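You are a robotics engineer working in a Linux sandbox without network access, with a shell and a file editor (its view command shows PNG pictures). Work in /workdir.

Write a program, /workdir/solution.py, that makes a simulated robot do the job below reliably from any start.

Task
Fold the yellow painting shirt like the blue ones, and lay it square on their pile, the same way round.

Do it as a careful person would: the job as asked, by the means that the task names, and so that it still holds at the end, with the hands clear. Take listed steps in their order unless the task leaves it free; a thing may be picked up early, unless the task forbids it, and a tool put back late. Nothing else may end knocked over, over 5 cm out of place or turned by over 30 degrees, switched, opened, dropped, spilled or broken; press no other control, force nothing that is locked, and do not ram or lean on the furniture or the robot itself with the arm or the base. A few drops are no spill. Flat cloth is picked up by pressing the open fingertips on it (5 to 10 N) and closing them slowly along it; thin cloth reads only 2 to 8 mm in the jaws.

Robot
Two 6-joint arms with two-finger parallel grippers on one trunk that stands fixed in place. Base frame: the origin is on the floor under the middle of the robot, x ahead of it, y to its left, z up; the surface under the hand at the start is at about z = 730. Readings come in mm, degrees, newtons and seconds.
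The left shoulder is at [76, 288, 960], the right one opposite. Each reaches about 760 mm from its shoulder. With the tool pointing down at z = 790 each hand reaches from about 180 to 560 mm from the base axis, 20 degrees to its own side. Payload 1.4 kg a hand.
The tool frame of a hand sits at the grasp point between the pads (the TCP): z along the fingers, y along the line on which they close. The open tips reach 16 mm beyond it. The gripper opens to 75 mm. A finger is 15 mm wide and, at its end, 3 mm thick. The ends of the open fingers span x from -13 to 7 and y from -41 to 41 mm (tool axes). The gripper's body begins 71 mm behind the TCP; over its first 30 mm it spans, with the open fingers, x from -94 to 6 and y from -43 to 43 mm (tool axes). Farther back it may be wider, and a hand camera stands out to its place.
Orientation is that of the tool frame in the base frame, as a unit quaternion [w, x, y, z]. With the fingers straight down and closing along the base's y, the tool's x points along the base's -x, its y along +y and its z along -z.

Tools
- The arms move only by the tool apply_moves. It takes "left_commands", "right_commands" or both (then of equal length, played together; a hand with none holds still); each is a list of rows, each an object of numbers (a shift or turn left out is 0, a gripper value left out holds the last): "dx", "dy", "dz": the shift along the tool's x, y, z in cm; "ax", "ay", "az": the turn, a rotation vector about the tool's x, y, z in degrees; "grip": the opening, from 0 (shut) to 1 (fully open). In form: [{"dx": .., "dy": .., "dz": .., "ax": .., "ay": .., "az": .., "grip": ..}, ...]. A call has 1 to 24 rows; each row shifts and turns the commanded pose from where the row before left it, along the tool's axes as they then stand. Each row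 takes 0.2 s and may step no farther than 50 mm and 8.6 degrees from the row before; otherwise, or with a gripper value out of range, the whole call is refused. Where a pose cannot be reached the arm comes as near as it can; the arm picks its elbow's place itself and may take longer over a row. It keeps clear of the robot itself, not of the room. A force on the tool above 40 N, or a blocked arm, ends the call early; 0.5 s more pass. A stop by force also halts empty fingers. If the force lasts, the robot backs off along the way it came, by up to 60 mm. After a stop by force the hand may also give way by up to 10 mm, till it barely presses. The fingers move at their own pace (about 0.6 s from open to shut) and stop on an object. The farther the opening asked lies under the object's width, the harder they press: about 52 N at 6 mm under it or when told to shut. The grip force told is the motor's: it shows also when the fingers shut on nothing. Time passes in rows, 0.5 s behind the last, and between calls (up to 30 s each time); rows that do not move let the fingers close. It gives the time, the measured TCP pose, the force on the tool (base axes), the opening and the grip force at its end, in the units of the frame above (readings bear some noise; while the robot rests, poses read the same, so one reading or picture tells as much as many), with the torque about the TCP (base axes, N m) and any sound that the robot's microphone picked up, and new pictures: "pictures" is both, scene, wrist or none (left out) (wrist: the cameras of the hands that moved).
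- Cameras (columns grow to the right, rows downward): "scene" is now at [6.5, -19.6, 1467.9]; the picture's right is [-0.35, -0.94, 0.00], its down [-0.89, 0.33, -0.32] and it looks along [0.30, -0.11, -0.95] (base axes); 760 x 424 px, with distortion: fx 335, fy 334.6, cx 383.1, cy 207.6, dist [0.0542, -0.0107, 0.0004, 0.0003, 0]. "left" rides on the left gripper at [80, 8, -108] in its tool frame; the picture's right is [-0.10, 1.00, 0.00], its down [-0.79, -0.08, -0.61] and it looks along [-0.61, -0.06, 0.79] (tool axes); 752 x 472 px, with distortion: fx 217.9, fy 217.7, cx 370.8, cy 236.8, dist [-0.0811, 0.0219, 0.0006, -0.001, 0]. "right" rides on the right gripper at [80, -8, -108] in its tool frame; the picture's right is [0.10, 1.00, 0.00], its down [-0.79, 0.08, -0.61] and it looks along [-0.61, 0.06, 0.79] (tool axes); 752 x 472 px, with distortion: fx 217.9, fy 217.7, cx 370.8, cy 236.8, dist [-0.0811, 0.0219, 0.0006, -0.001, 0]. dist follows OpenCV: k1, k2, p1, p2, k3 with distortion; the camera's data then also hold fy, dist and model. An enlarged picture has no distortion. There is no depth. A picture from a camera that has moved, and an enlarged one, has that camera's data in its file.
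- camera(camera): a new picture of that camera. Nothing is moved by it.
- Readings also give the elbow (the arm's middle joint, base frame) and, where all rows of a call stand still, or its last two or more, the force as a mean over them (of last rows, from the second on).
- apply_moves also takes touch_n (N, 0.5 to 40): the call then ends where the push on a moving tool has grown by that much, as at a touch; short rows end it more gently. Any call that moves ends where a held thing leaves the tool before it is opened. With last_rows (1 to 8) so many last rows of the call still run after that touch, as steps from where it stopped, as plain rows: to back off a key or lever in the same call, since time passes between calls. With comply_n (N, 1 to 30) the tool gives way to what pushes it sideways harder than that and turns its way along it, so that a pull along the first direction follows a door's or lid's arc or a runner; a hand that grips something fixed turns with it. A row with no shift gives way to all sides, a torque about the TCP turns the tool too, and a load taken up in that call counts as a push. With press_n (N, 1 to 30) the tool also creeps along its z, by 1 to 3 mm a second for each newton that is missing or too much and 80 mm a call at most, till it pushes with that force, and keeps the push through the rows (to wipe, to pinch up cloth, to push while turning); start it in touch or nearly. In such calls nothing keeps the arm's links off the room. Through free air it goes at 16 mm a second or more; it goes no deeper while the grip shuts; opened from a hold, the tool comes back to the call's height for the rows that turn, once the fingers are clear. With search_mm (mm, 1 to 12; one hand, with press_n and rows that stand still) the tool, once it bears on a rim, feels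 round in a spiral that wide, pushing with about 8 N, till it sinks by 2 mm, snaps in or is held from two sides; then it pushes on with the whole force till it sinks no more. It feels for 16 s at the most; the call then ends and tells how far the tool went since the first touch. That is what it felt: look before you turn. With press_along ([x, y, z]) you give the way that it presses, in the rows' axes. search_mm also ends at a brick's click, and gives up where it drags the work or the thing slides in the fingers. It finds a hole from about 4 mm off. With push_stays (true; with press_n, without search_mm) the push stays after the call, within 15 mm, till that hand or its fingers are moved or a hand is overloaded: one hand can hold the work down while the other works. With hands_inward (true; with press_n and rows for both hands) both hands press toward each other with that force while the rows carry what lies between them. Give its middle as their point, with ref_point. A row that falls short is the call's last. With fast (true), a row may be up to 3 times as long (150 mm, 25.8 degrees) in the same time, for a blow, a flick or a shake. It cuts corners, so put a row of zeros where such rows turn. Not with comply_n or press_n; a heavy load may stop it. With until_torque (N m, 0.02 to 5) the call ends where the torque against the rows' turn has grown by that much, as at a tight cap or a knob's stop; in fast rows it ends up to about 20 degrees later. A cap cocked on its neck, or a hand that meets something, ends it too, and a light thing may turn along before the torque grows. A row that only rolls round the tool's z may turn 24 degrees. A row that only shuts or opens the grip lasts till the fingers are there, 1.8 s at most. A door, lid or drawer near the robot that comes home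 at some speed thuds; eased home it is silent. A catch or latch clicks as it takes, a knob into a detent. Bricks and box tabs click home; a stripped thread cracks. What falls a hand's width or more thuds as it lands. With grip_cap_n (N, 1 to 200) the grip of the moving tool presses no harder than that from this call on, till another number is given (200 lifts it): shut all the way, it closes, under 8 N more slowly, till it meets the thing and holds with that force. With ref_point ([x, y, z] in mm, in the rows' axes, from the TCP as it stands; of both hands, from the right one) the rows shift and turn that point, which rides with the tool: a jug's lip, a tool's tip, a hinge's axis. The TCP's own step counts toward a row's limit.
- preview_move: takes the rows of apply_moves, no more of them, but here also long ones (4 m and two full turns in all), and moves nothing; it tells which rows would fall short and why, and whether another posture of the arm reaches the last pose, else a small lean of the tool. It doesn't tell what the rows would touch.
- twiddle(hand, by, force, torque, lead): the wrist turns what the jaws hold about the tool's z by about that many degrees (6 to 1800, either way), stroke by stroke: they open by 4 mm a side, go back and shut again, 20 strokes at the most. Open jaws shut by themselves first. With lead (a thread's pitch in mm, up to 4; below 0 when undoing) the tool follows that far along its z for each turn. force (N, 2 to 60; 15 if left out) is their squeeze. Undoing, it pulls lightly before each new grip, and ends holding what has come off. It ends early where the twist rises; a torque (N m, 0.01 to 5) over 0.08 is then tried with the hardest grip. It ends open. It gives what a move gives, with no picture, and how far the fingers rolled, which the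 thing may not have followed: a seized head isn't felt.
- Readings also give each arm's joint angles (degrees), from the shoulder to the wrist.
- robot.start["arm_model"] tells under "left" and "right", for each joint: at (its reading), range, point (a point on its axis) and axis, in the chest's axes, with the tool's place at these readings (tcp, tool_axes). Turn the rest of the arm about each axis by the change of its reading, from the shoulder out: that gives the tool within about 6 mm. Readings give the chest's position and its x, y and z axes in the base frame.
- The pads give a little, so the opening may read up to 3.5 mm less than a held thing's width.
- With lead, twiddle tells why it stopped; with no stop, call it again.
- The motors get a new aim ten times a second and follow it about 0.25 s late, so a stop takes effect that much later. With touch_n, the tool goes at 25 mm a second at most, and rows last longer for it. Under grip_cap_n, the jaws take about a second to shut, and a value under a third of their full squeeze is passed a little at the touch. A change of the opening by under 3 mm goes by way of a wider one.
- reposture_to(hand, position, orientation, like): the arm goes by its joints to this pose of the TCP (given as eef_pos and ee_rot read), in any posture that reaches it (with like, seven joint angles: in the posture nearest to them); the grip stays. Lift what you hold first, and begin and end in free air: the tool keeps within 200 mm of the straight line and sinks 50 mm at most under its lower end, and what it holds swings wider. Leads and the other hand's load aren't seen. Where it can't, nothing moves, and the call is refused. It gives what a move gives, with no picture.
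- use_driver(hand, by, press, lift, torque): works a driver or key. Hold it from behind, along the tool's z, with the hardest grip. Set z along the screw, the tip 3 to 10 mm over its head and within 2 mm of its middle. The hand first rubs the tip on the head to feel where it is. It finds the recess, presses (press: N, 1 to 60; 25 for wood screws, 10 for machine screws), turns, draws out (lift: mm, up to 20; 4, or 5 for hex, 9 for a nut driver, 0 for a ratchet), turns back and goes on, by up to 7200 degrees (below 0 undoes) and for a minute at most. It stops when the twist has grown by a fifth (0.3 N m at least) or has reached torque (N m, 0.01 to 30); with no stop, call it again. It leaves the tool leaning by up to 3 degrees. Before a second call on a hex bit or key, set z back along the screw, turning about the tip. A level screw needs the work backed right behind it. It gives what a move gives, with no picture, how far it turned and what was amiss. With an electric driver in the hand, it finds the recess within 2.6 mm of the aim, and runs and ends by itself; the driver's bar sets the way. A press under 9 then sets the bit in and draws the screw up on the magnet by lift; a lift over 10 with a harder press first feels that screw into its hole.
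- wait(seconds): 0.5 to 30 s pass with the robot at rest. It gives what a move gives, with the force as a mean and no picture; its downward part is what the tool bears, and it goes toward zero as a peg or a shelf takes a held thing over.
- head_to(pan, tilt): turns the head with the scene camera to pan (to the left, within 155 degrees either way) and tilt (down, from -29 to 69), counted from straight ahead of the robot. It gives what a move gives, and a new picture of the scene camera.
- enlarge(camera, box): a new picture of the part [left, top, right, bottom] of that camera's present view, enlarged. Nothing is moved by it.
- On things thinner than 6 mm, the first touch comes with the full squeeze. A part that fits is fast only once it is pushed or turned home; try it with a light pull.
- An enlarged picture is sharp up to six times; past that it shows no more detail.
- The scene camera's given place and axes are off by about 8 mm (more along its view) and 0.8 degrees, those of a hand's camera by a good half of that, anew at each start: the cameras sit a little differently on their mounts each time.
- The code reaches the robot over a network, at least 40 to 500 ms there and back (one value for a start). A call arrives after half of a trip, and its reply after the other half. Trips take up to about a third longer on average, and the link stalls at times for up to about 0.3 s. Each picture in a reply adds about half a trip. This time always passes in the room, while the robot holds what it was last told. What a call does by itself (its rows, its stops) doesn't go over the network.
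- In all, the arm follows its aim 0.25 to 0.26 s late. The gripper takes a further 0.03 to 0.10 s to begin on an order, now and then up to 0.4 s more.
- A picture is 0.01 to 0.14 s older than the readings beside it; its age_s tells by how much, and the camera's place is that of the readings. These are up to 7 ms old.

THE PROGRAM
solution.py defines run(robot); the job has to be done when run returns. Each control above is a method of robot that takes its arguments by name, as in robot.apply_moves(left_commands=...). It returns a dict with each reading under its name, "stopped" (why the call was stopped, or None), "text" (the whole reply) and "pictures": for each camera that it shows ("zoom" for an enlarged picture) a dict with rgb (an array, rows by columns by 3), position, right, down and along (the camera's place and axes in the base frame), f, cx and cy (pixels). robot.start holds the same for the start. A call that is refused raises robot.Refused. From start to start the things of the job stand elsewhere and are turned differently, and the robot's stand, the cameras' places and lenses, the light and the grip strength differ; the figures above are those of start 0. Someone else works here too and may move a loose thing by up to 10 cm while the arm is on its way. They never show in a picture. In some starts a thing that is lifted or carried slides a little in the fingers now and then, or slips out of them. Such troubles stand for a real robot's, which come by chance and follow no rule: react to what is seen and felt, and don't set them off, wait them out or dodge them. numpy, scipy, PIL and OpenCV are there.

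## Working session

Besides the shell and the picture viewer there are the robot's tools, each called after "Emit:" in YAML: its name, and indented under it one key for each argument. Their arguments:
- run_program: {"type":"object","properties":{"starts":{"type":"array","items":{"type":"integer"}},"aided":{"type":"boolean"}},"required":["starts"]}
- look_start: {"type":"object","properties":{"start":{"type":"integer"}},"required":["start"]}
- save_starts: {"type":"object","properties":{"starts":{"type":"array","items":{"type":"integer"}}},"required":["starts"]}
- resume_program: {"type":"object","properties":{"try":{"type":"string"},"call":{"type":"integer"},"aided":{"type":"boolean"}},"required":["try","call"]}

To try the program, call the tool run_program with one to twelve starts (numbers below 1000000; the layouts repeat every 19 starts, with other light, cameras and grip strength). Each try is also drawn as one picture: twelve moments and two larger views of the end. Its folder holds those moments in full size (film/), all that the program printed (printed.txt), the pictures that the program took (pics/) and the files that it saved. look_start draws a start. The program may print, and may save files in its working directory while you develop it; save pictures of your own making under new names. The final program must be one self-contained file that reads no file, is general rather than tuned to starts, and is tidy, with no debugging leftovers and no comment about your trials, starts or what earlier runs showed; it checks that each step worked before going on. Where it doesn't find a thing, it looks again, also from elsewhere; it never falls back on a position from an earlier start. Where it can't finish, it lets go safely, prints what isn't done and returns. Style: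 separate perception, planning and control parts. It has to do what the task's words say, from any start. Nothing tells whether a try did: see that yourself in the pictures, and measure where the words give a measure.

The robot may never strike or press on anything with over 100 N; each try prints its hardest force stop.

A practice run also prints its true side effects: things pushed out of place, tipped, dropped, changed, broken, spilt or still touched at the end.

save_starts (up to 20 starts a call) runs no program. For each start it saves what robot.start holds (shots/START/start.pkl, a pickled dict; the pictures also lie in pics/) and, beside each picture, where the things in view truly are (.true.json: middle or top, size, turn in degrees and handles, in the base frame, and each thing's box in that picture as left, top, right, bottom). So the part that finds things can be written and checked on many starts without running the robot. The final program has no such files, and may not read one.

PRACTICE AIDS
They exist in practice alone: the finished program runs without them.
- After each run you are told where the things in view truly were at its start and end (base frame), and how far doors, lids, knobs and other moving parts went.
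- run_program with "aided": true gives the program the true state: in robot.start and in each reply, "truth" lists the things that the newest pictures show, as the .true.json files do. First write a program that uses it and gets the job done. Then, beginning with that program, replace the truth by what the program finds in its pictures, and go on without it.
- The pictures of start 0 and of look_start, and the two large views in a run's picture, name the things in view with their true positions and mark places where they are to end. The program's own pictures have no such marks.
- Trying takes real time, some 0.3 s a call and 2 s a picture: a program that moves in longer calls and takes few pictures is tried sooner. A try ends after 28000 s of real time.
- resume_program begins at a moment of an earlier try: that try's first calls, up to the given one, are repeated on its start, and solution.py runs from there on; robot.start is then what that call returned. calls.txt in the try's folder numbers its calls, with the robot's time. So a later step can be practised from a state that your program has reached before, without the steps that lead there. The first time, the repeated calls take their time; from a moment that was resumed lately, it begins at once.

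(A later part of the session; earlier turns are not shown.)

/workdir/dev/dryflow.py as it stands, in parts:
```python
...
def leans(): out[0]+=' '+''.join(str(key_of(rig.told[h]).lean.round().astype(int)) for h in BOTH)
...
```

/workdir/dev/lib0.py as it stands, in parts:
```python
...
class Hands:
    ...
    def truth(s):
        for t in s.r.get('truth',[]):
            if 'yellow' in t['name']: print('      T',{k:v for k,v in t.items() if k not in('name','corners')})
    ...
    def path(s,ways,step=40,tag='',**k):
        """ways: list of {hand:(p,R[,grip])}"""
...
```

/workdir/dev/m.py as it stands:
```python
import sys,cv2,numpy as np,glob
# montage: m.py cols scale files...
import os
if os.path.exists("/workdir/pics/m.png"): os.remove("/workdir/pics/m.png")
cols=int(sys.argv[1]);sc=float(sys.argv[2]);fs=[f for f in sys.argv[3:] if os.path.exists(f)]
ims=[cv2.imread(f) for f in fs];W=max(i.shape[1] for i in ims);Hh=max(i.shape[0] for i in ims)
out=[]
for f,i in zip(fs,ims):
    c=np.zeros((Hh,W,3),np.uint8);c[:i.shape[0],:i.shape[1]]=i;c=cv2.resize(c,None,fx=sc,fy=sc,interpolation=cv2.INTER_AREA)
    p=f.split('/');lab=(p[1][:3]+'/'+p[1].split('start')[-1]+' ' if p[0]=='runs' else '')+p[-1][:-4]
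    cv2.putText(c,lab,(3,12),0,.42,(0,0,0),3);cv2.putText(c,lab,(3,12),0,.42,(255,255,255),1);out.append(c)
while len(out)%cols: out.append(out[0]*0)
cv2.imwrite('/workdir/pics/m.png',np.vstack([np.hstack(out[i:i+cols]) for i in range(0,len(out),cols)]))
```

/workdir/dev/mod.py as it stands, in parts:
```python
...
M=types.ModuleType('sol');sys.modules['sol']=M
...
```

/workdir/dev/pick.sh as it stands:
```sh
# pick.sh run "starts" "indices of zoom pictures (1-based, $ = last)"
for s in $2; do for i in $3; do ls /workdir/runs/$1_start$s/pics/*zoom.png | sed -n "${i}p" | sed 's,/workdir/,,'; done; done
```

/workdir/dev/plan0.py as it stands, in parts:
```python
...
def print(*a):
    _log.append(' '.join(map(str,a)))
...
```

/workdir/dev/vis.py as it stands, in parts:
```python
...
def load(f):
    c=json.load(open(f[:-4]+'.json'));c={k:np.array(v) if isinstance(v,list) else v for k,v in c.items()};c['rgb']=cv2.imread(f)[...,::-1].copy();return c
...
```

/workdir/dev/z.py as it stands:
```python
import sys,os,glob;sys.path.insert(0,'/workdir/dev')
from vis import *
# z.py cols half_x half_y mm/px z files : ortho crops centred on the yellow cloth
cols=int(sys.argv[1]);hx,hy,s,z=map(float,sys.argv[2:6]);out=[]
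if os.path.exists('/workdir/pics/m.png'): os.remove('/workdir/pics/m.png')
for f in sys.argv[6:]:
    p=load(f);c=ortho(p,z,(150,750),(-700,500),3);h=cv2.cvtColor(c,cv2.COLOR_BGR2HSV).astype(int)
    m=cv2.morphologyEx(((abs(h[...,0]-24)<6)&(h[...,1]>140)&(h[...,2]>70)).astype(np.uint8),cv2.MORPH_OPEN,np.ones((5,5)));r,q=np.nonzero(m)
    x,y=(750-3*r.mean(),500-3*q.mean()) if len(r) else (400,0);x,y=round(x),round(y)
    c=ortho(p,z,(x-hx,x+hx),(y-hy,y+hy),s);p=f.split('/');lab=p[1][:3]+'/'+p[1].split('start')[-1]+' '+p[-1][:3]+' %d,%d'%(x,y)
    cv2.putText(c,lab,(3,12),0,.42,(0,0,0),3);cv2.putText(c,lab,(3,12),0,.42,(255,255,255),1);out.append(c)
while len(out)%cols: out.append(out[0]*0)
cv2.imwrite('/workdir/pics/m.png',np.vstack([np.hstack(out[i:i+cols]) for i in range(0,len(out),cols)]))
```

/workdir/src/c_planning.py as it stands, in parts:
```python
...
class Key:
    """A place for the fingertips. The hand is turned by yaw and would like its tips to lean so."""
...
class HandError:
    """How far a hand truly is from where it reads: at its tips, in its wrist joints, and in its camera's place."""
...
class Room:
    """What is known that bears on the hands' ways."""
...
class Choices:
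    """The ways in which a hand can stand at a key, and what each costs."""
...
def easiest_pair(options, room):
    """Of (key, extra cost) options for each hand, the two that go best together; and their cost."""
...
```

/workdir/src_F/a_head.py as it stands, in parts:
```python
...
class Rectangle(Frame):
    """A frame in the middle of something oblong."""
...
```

View /workdir/pics/m.png

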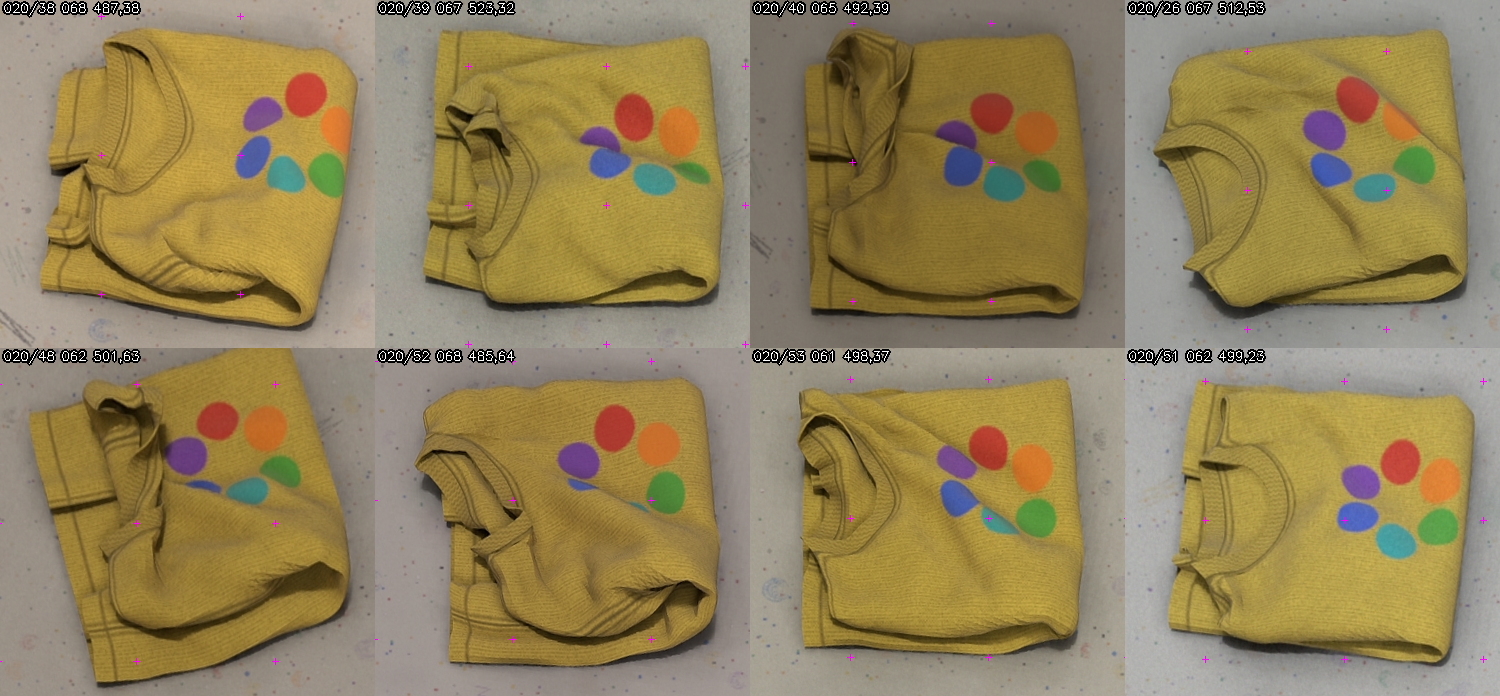

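```bash
cd /workdir && python3 dev/m.py 8 0.25 $(sh dev/pick.sh 013 "3 17 8 12" '6 8 9 10 11 12 14 16')
```

```text
(no output)
```

View /workdir/pics/m.png

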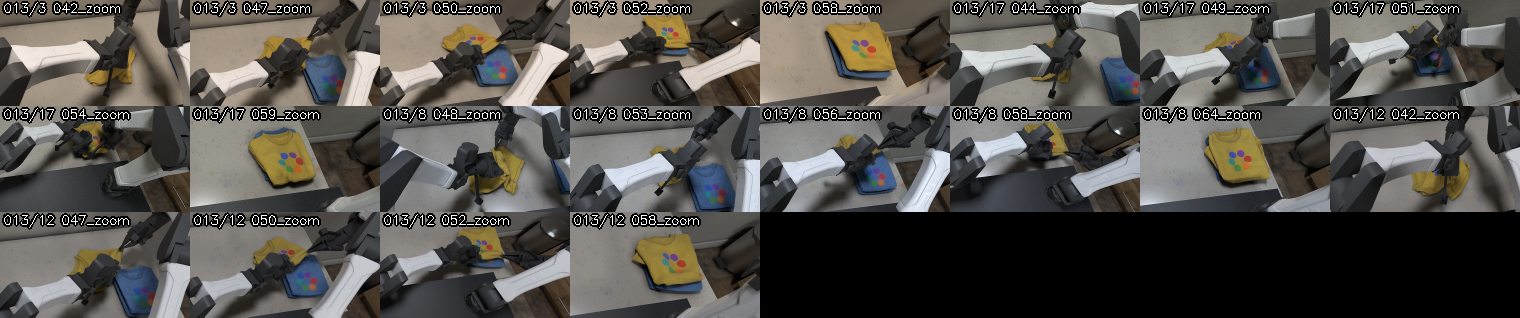

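```bash
cd /workdir; python3 dev/z.py 4 150 160 0.9 780 $(sh dev/pick.sh 013 "3 17 8 12" '$'); cp pics/m.png pics/m1.png;  python3 dev/m.py 4 0.5 $(sh dev/pick.sh 013 "3 17 8 12" '4') $(sh dev/pick.sh 013 "3 17 8 12" '6')
```

```text
(no output)
```

View /workdir/pics/m1.png

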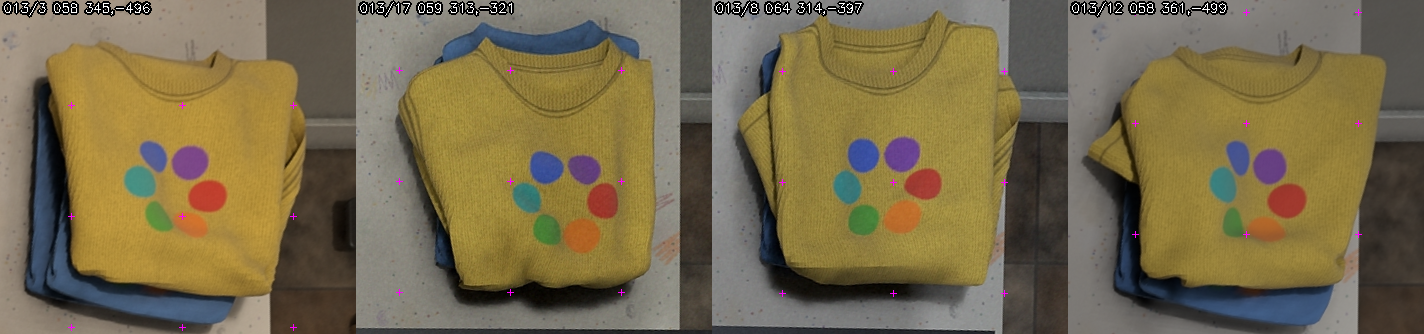

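View /workdir/pics/m.png

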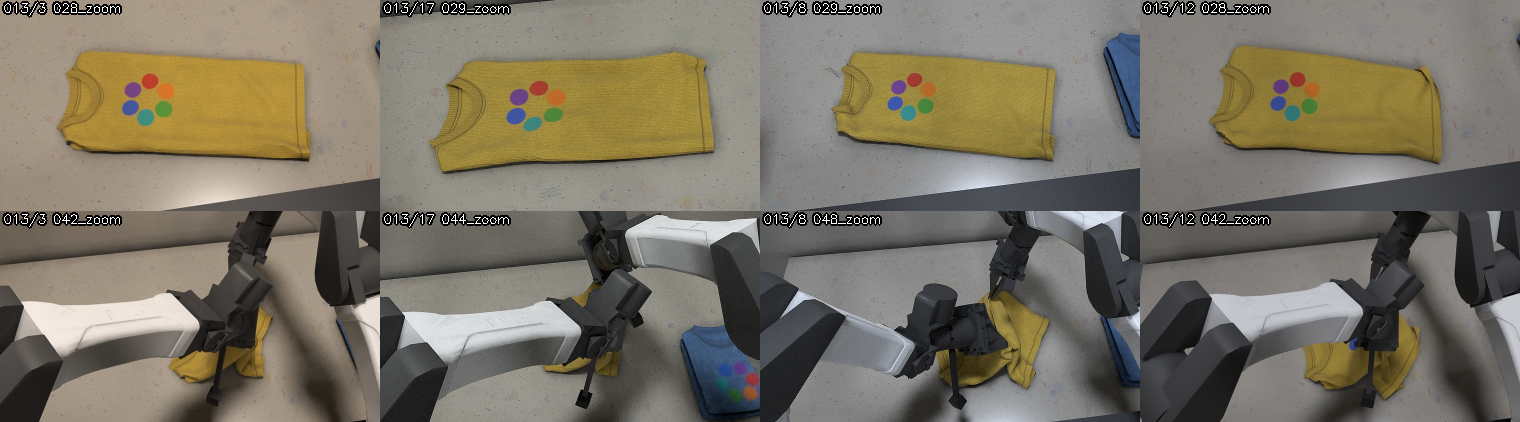

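```bash
cd /workdir && python3 - <<'E'
import pickle,json
for s in (26,43):
    T=pickle.load(open(f'runs/020_start{s}/truth.pkl','rb'));print(T[-1])
print([t for t in json.load(open('shots/7/pics/000_scene.true.json'))['things'] if 'folded' in t['name']][0])
E
cat dev/seen.py dev/mod.py dev/vis.py; python3 dev/z.py 3 115 240 0.95 738 $(sh dev/pick.sh 020 "38 48 52 43 51 39" '6')
```

```text
(72, {'name': 'yellow painting shirt', 'centre': [333.0, -382.0, 783.0], 'corners': [[420.0, -475.0, 780.0], [445.0, -306.0, 773.0], [248.0, -290.0, 786.0], [239.0, -459.0, 781.0]], 'top_z': 806.0, 'own_corners': [[433.0, -364.0, 785.0], [427.0, -404.0, 780.0], [365.0, -332.0, 787.0], [360.0, -425.0, 780.0]], 'lies_open': 0.26, 'neck': [443.0, -376.0, 787.0]}, [([358.0, -383.0], -89.0)])
(68, {'name': 'yellow painting shirt', 'centre': [373.0, -392.0, 782.0], 'corners': [[475.0, -485.0, 783.0], [497.0, -313.0, 785.0], [295.0, -295.0, 786.0], [276.0, -468.0, 779.0]], 'top_z': 816.0, 'own_corners': [[484.0, -361.0, 788.0], [482.0, -419.0, 787.0], [401.0, -343.0, 785.0], [390.0, -429.0, 780.0]], 'lies_open': 0.28, 'neck': [468.0, -411.0, 780.0]}, [([408.0, -383.0], -89.0)])
{'name': 'folded painting shirt', 'centre': [358.0, -383.0, 761.0], 'size': [189.0, 229.0, 21.0], 'yaw': -89.0, 'tilt': 0, 'foot_top_z': [751.0, 772.0], 'box': [524, 195, 609, 286]}
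import sys;sys.path.insert(0,'/workdir/dev')
from mod import M
import numpy as np,pickle,cv2
from scipy.spatial.transform import Rotation as R
np.set_printoptions(precision=1,suppress=True,linewidth=200)
def seen(d):
    for s in pickle.load(open(d+'/seen.pkl','rb')):
        v=M.View.__new__(M.View);v.__dict__.update(s['view']);v.rgb=cv2.imdecode(v.rgb,1);s['view']=v;s['guess']=M.Pose(*s['guess']);s['read']=M.Pose(*s['read']);s['shape']=M.Shape(*s['shape']);yield s
import sys,types,json,pickle,glob,numpy as np
M=types.ModuleType('sol');sys.modules['sol']=M
exec(''.join(open(f'/workdir/src/{f}.py').read() for f in('a_head','b_perception','c_planning','d_control')),M.__dict__)
np.set_printoptions(precision=0,suppress=True,linewidth=200)
def lay(st):
    T=json.load(open(f'/workdir/shots/{st}/pics/000_scene.true.json'))['things']
    return [t for t in T if 'yellow' in t['name']][0],[t for t in T if 'folded' in t['name']]
import numpy as np,cv2,json
def load(f):
    c=json.load(open(f[:-4]+'.json'));c={k:np.array(v) if isinstance(v,list) else v for k,v in c.items()};c['rgb']=cv2.imread(f)[...,::-1].copy();return c
def project(c,P):
    d=np.asarray(P,float)-c['position'];z=d@c['along'];x=d@c['right']/z;y=d@c['down']/z
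    if 'dist' in c:
        k1,k2,p1,p2,k3=c['dist'];r=x*x+y*y;g=1+k1*r+k2*r*r+k3*r**3
        x,y=x*g+2*p1*x*y+p2*(r+2*x*x),y*g+p1*(r+2*y*y)+2*p2*x*y
    return np.stack([c['cx']+c['f']*x,c['cy']+c.get('fy',c['f'])*y],-1)
def ray(c,uv):
    K=np.array([[c['f'],0,c['cx']],[0,c.get('fy',c['f']),c['cy']],[0,0,1]])
    p=cv2.undistortPointsIter(np.array(uv,float).reshape(-1,1,2),K,c.get('dist',np.zeros(5)),None,None,(3,50,1e-8)).reshape(-1,2)
    return p[:,:1]*c['right']+p[:,1:]*c['down']+c['along']
def hit(c,uv,z):
    d=ray(c,uv);return c['position']+d*((z-c['position'][2])/d[:,2:])
def ortho(c,z=733,x=(120,800),y=(-650,450),s=1.):
    X,Y=np.meshgrid(np.arange(x[1],x[0],-s),np.arange(y[1],y[0],-s),indexing='ij')
    uv=project(c,np.stack([X,Y,X*0+z],-1)).astype(np.float32)
    im=cv2.remap(c['rgb'],uv[...,0],uv[...,1],cv2.INTER_LINEAR)[...,::-1].copy()
    for gx in range(100,900,100):
        for gy in range(-700,600,100):
            cv2.drawMarker(im,(int((y[1]-gy)/s),int((x[1]-gx)/s)),(255,0,255),0,6)
    return im
```

View /workdir/pics/m.png

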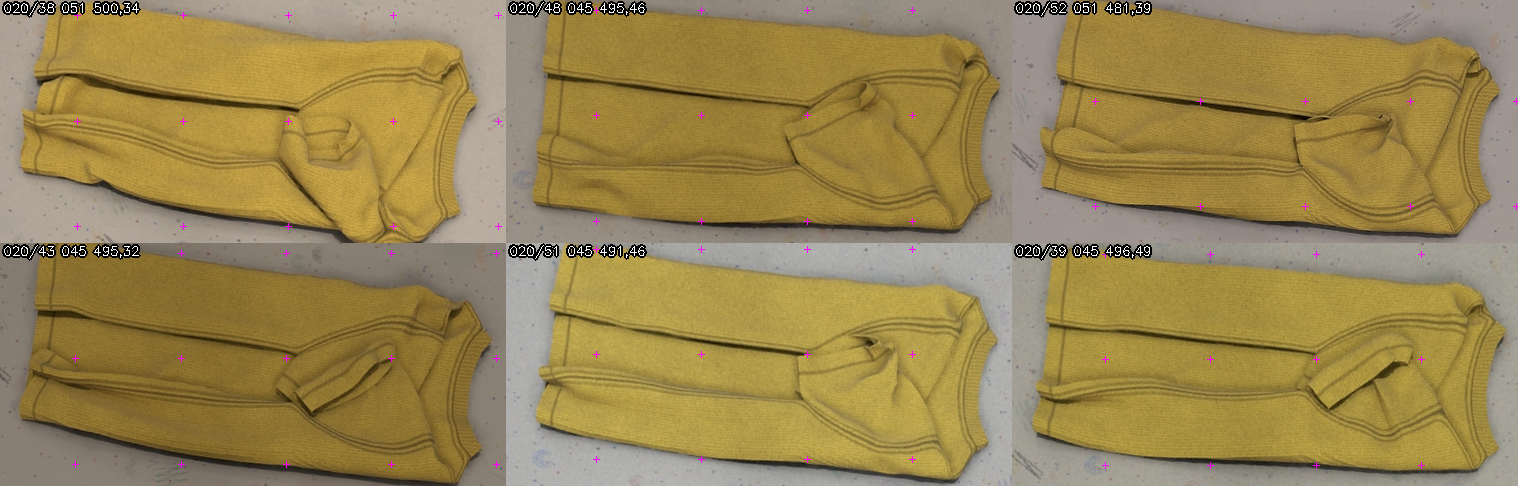

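```bash
cd /workdir && cat > dev/w.sh <<'E'
# w.sh RUN : grip widths per pinch, notes
for d in runs/$1_start*; do echo -n "${d##*start}: "; awk '/_STATE/{printf "|| "} /shut\/pinch/{if(!(k++%2)){s="";for(i=1;i<=NF;i++){if($i=="l"||$i=="r")h=$i; if($i~/^w[0-9]/)s=s h substr($i,2) " "};printf "%s, ",s}} /^      >/{printf "[%s] ",substr($0,9,46)} /fit_rectangle Y/{printf "%s %s ",$(NF-1),$NF}' $d/log.txt; echo; done
E
sh dev/w.sh 020; awk '/_STATE/{n++} n==1' runs/020_start38/log.txt | grep -v _STATE | cut -c1-150; python3 dev/z.py 5 210 260 1.7 733 $(sh dev/pick.sh 020 "38 39 40 26 43 48 51 52 53 55" '4')
```

```text
26: l3.6 r2.4 , || l2.1 r2.4 , || h-98.0 425x174 l0.0 r4.5 , l3.6 , || h95.3 202x181 l9.0 r8.1 , || 
38: l1.0 r3.0 , l4.0 , || l3.0 r2.6 , || h-99.4 412x179 l2.6 r2.6 , || h82.3 203x194 l7.6 r6.3 , || 
39: l3.4 r2.4 , || l2.9 r2.9 , || h-94.7 428x180 l1.9 r4.6 , l2.6 , || h88.5 206x182 l6.4 r6.2 , || 
40: l3.0 r2.7 , || l1.9 r2.4 , || h-97.8 425x185 l0.0 r3.0 , l5.1 , || h91.1 201x194 l7.3 r6.8 , [left hand out of reach, approached as far as t] 
43: l2.9 r2.4 , || l2.9 r2.9 , || h-98.3 421x177 l3.0 r3.0 , || h85.6 201x189 l8.2 r6.1 , || 
48: l3.4 r2.9 , || l2.7 r3.5 , || h-94.3 424x189 l2.5 r3.4 , || h106.8 201x202 [left hand out of reach, approached as far as t] [right hand out of reach, approached as far as ] [right hand out of reach, approached as far as ] l0.0 r0.0 , [right hand out of reach, approached as far as ] 
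51: l3.5 r2.6 , || l2.4 r1.8 , || h-96.7 427x181 l3.3 r2.6 , || h84.3 210x183 l6.8 r7.9 , || 
52: l1.7 r2.6 , l4.1 , || l2.0 r1.7 , || h-96.8 418x184 l2.3 r3.8 , || h94.2 199x196 l4.6 r8.1 , || 
53: l2.9 r3.2 , || l3.2 r2.9 , || h-95.7 422x183 l3.8 r3.2 , || h91.4 201x182 l7.5 r5.8 , || 
55: l3.1 r3.1 , || l2.6 r1.0 , r3.1 , || h-97.6 426x179 l2.6 r3.4 , || h86.7 212x187 l7.5 r6.0 , || 
     fit_cut [547.7 238.7] h-100.2 s0.930 q0.71
27 66s travel/take | l [454. 251. 827.] F[-4.  2.  1.] w30.4 | r [316. -27. 817.] F[ 1.  3. -0.] w29.7
     locate_hand [-3.9 -5.5  1.5] [-0.8 -0.3  1. ] q0.80
     locate_hand [ 0.9  4.7 -4.4] [1.4 1.8 0.6] q0.96
30 70s press/_pr | l [451. 256. 748.] F[ 0. -2.  4.] w30.4 | r [312. -29. 748.] F[2. 2. 5.] w29.7
31 71s press/_pr | l [451. 255. 748.] F[ 1. -1.  6.] w30.4 | r [313. -30. 748.] F[ 0. -0.  7.] w29.7
32 73s shut/pinch | l [453. 255. 748.] F[-1. -1.  6.] w3.0 | r [311. -30. 748.] F[-1. -1.  6.] w2.6
33 74s shut/pinch | l [450. 257. 759.] F[-2. -0. -2.] w2.6 | r [312. -30. 760.] F[-4. -3. -0.] w2.6
34 79s carry/fold_second_side | l [504. 246. 766.] F[ 5. -1.  0.] w2.3 | r [511. -68. 772.] F[-12.  -6.   0.] w2.3
35 81s let_go/fold_second_side | l [542. 239. 766.] F[-1. -0.  0.] w28.4 | r [549. -76. 766.] F[ 3.  1. -1.] w28.4
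36 84s let_go/fold_second_side | l [544. 240. 864.] F[-8.  0. -0.] w28.4 | r [542. -89. 871.] F[ 1. -0.  1.] w28.4
37 91s travel/park | l [294. 359. 984.] F[ 7. -0.  2.] w28.4 | r [ 187. -538.  987.] F[-1.  2. -2.] w28.4
     fit_rectangle B [ 268.2 -489.4] h0.4 212x178
```

View /workdir/pics/m.png

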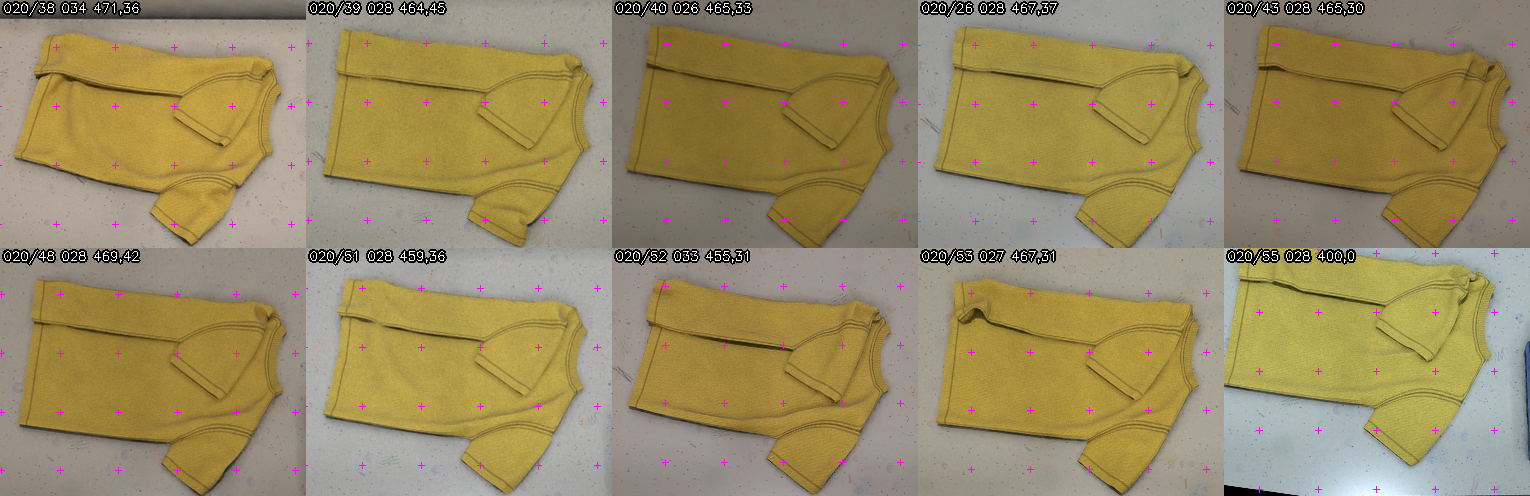

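```bash
cd /workdir && cat > /tmp/r.py <<'E'
import sys;sys.path.insert(0,'dev')
from mod import *
room=M.Room({h:M.HandError(h) for h in M.BOTH})
for px,tip in ((308,(222,-403,798)),(308,(260,-403,825)),(358,(272,-403,798)),(358,(310,-403,825)),(308,(222,-310,798))):
    room.pile=M.Rectangle(np.array([px-8,tip[1]-78.]),0,212,178);print(px,tip)
    for yaw in range(-190,-60,20):
        c=M.Choices('left',M.Key(np.array(tip,float),yaw,firmness=0),room);i=c.costs.argmin();print('  ',yaw,int(c.costs[i]),c.leans[i],end=';')
    print()
room.pile=None
print('pairs at the end of the cross fold')
for ly in (-27,10,35):
  for ry in (41,25,10,-10,-40,-60):
    k,c=M.easiest_pair({'left':[(M.Key(np.array([435,95,760.]),ly,np.array([10,-25.]),.3),0)],'right':[(M.Key(np.array([585,78,760.]),ry,np.array([0,-10.]),.3),0)]},room)
    print(ly,ry,int(c),k['left'].lean,k['right'].lean,end=' ; ')
  print()
E
python3 /tmp/r.py
```

```text
308 (222, -403, 798)
   -190 4238 [-25. -52.];   -170 1148 [-38. -63.];   -150 2129 [-28. -63.];   -130 2371 [-23. -64.];   -110 2090 [-14. -63.];   -90 1052 [ -4. -64.];   -70 2257 [-10. -67.];
308 (260, -403, 825)
   -190 923 [-10. -55.];   -170 886 [-14. -59.];   -150 0 [-17. -74.];   -130 0 [-10. -75.];   -110 0 [ -1. -72.];   -90 0 [  4. -72.];   -70 8 [ 10. -73.];
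358 (272, -403, 798)
   -190 670 [ -6. -56.];   -170 1018 [ -6. -58.];   -150 8 [-10. -70.];   -130 184 [ -5. -69.];   -110 361 [  6. -66.];   -90 861 [ 12. -64.];   -70 1106 [ 18. -62.];
358 (310, -403, 825)
   -190 1088 [  2. -57.];   -170 2727 [ 14. -54.];   -150 721 [-10. -70.];   -130 0 [  9. -76.];   -110 7 [ 16. -74.];   -90 105 [ 20. -72.];   -70 330 [ 25. -68.];
308 (222, -310, 798)
   -190 0 [-37. -50.];   -170 0 [-37. -43.];   -150 0 [-33. -47.];   -130 0 [-30. -48.];   -110 0 [-16. -45.];   -90 0 [-20. -48.];   -70 0 [-20. -50.];
pairs at the end of the cross fold
-27 41 155 [ 12. -29.] [36. 26.] ; -27 25 150 [ 14. -34.] [40. 19.] ; -27 10 134 [ 12. -29.] [37. 19.] ; -27 -10 131 [  9. -36.] [36. 18.] ; -27 -40 199 [ 18. -45.] [22. 39.] ; -27 -60 190 [ 26. -45.] [21. 35.] ; 
10 41 156 [ 13. -30.] [36. 26.] ; 10 25 148 [ 17. -29.] [40. 19.] ; 10 10 135 [ 13. -30.] [37. 19.] ; 10 -10 131 [  6. -35.] [36. 18.] ; 10 -40 157 [ 16. -42.] [26. 31.] ; 10 -60 157 [  8. -43.] [23. 32.] ; 
35 41 153 [ 10. -28.] [38. 23.] ; 35 25 141 [ 10. -28.] [42. 15.] ; 35 10 133 [ 10. -28.] [37. 19.] ; 35 -10 126 [ 12. -31.] [36. 18.] ; 35 -40 155 [ 10. -42.] [26. 31.] ; 35 -60 140 [ 23. -33.] [25. 28.] ; 
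```

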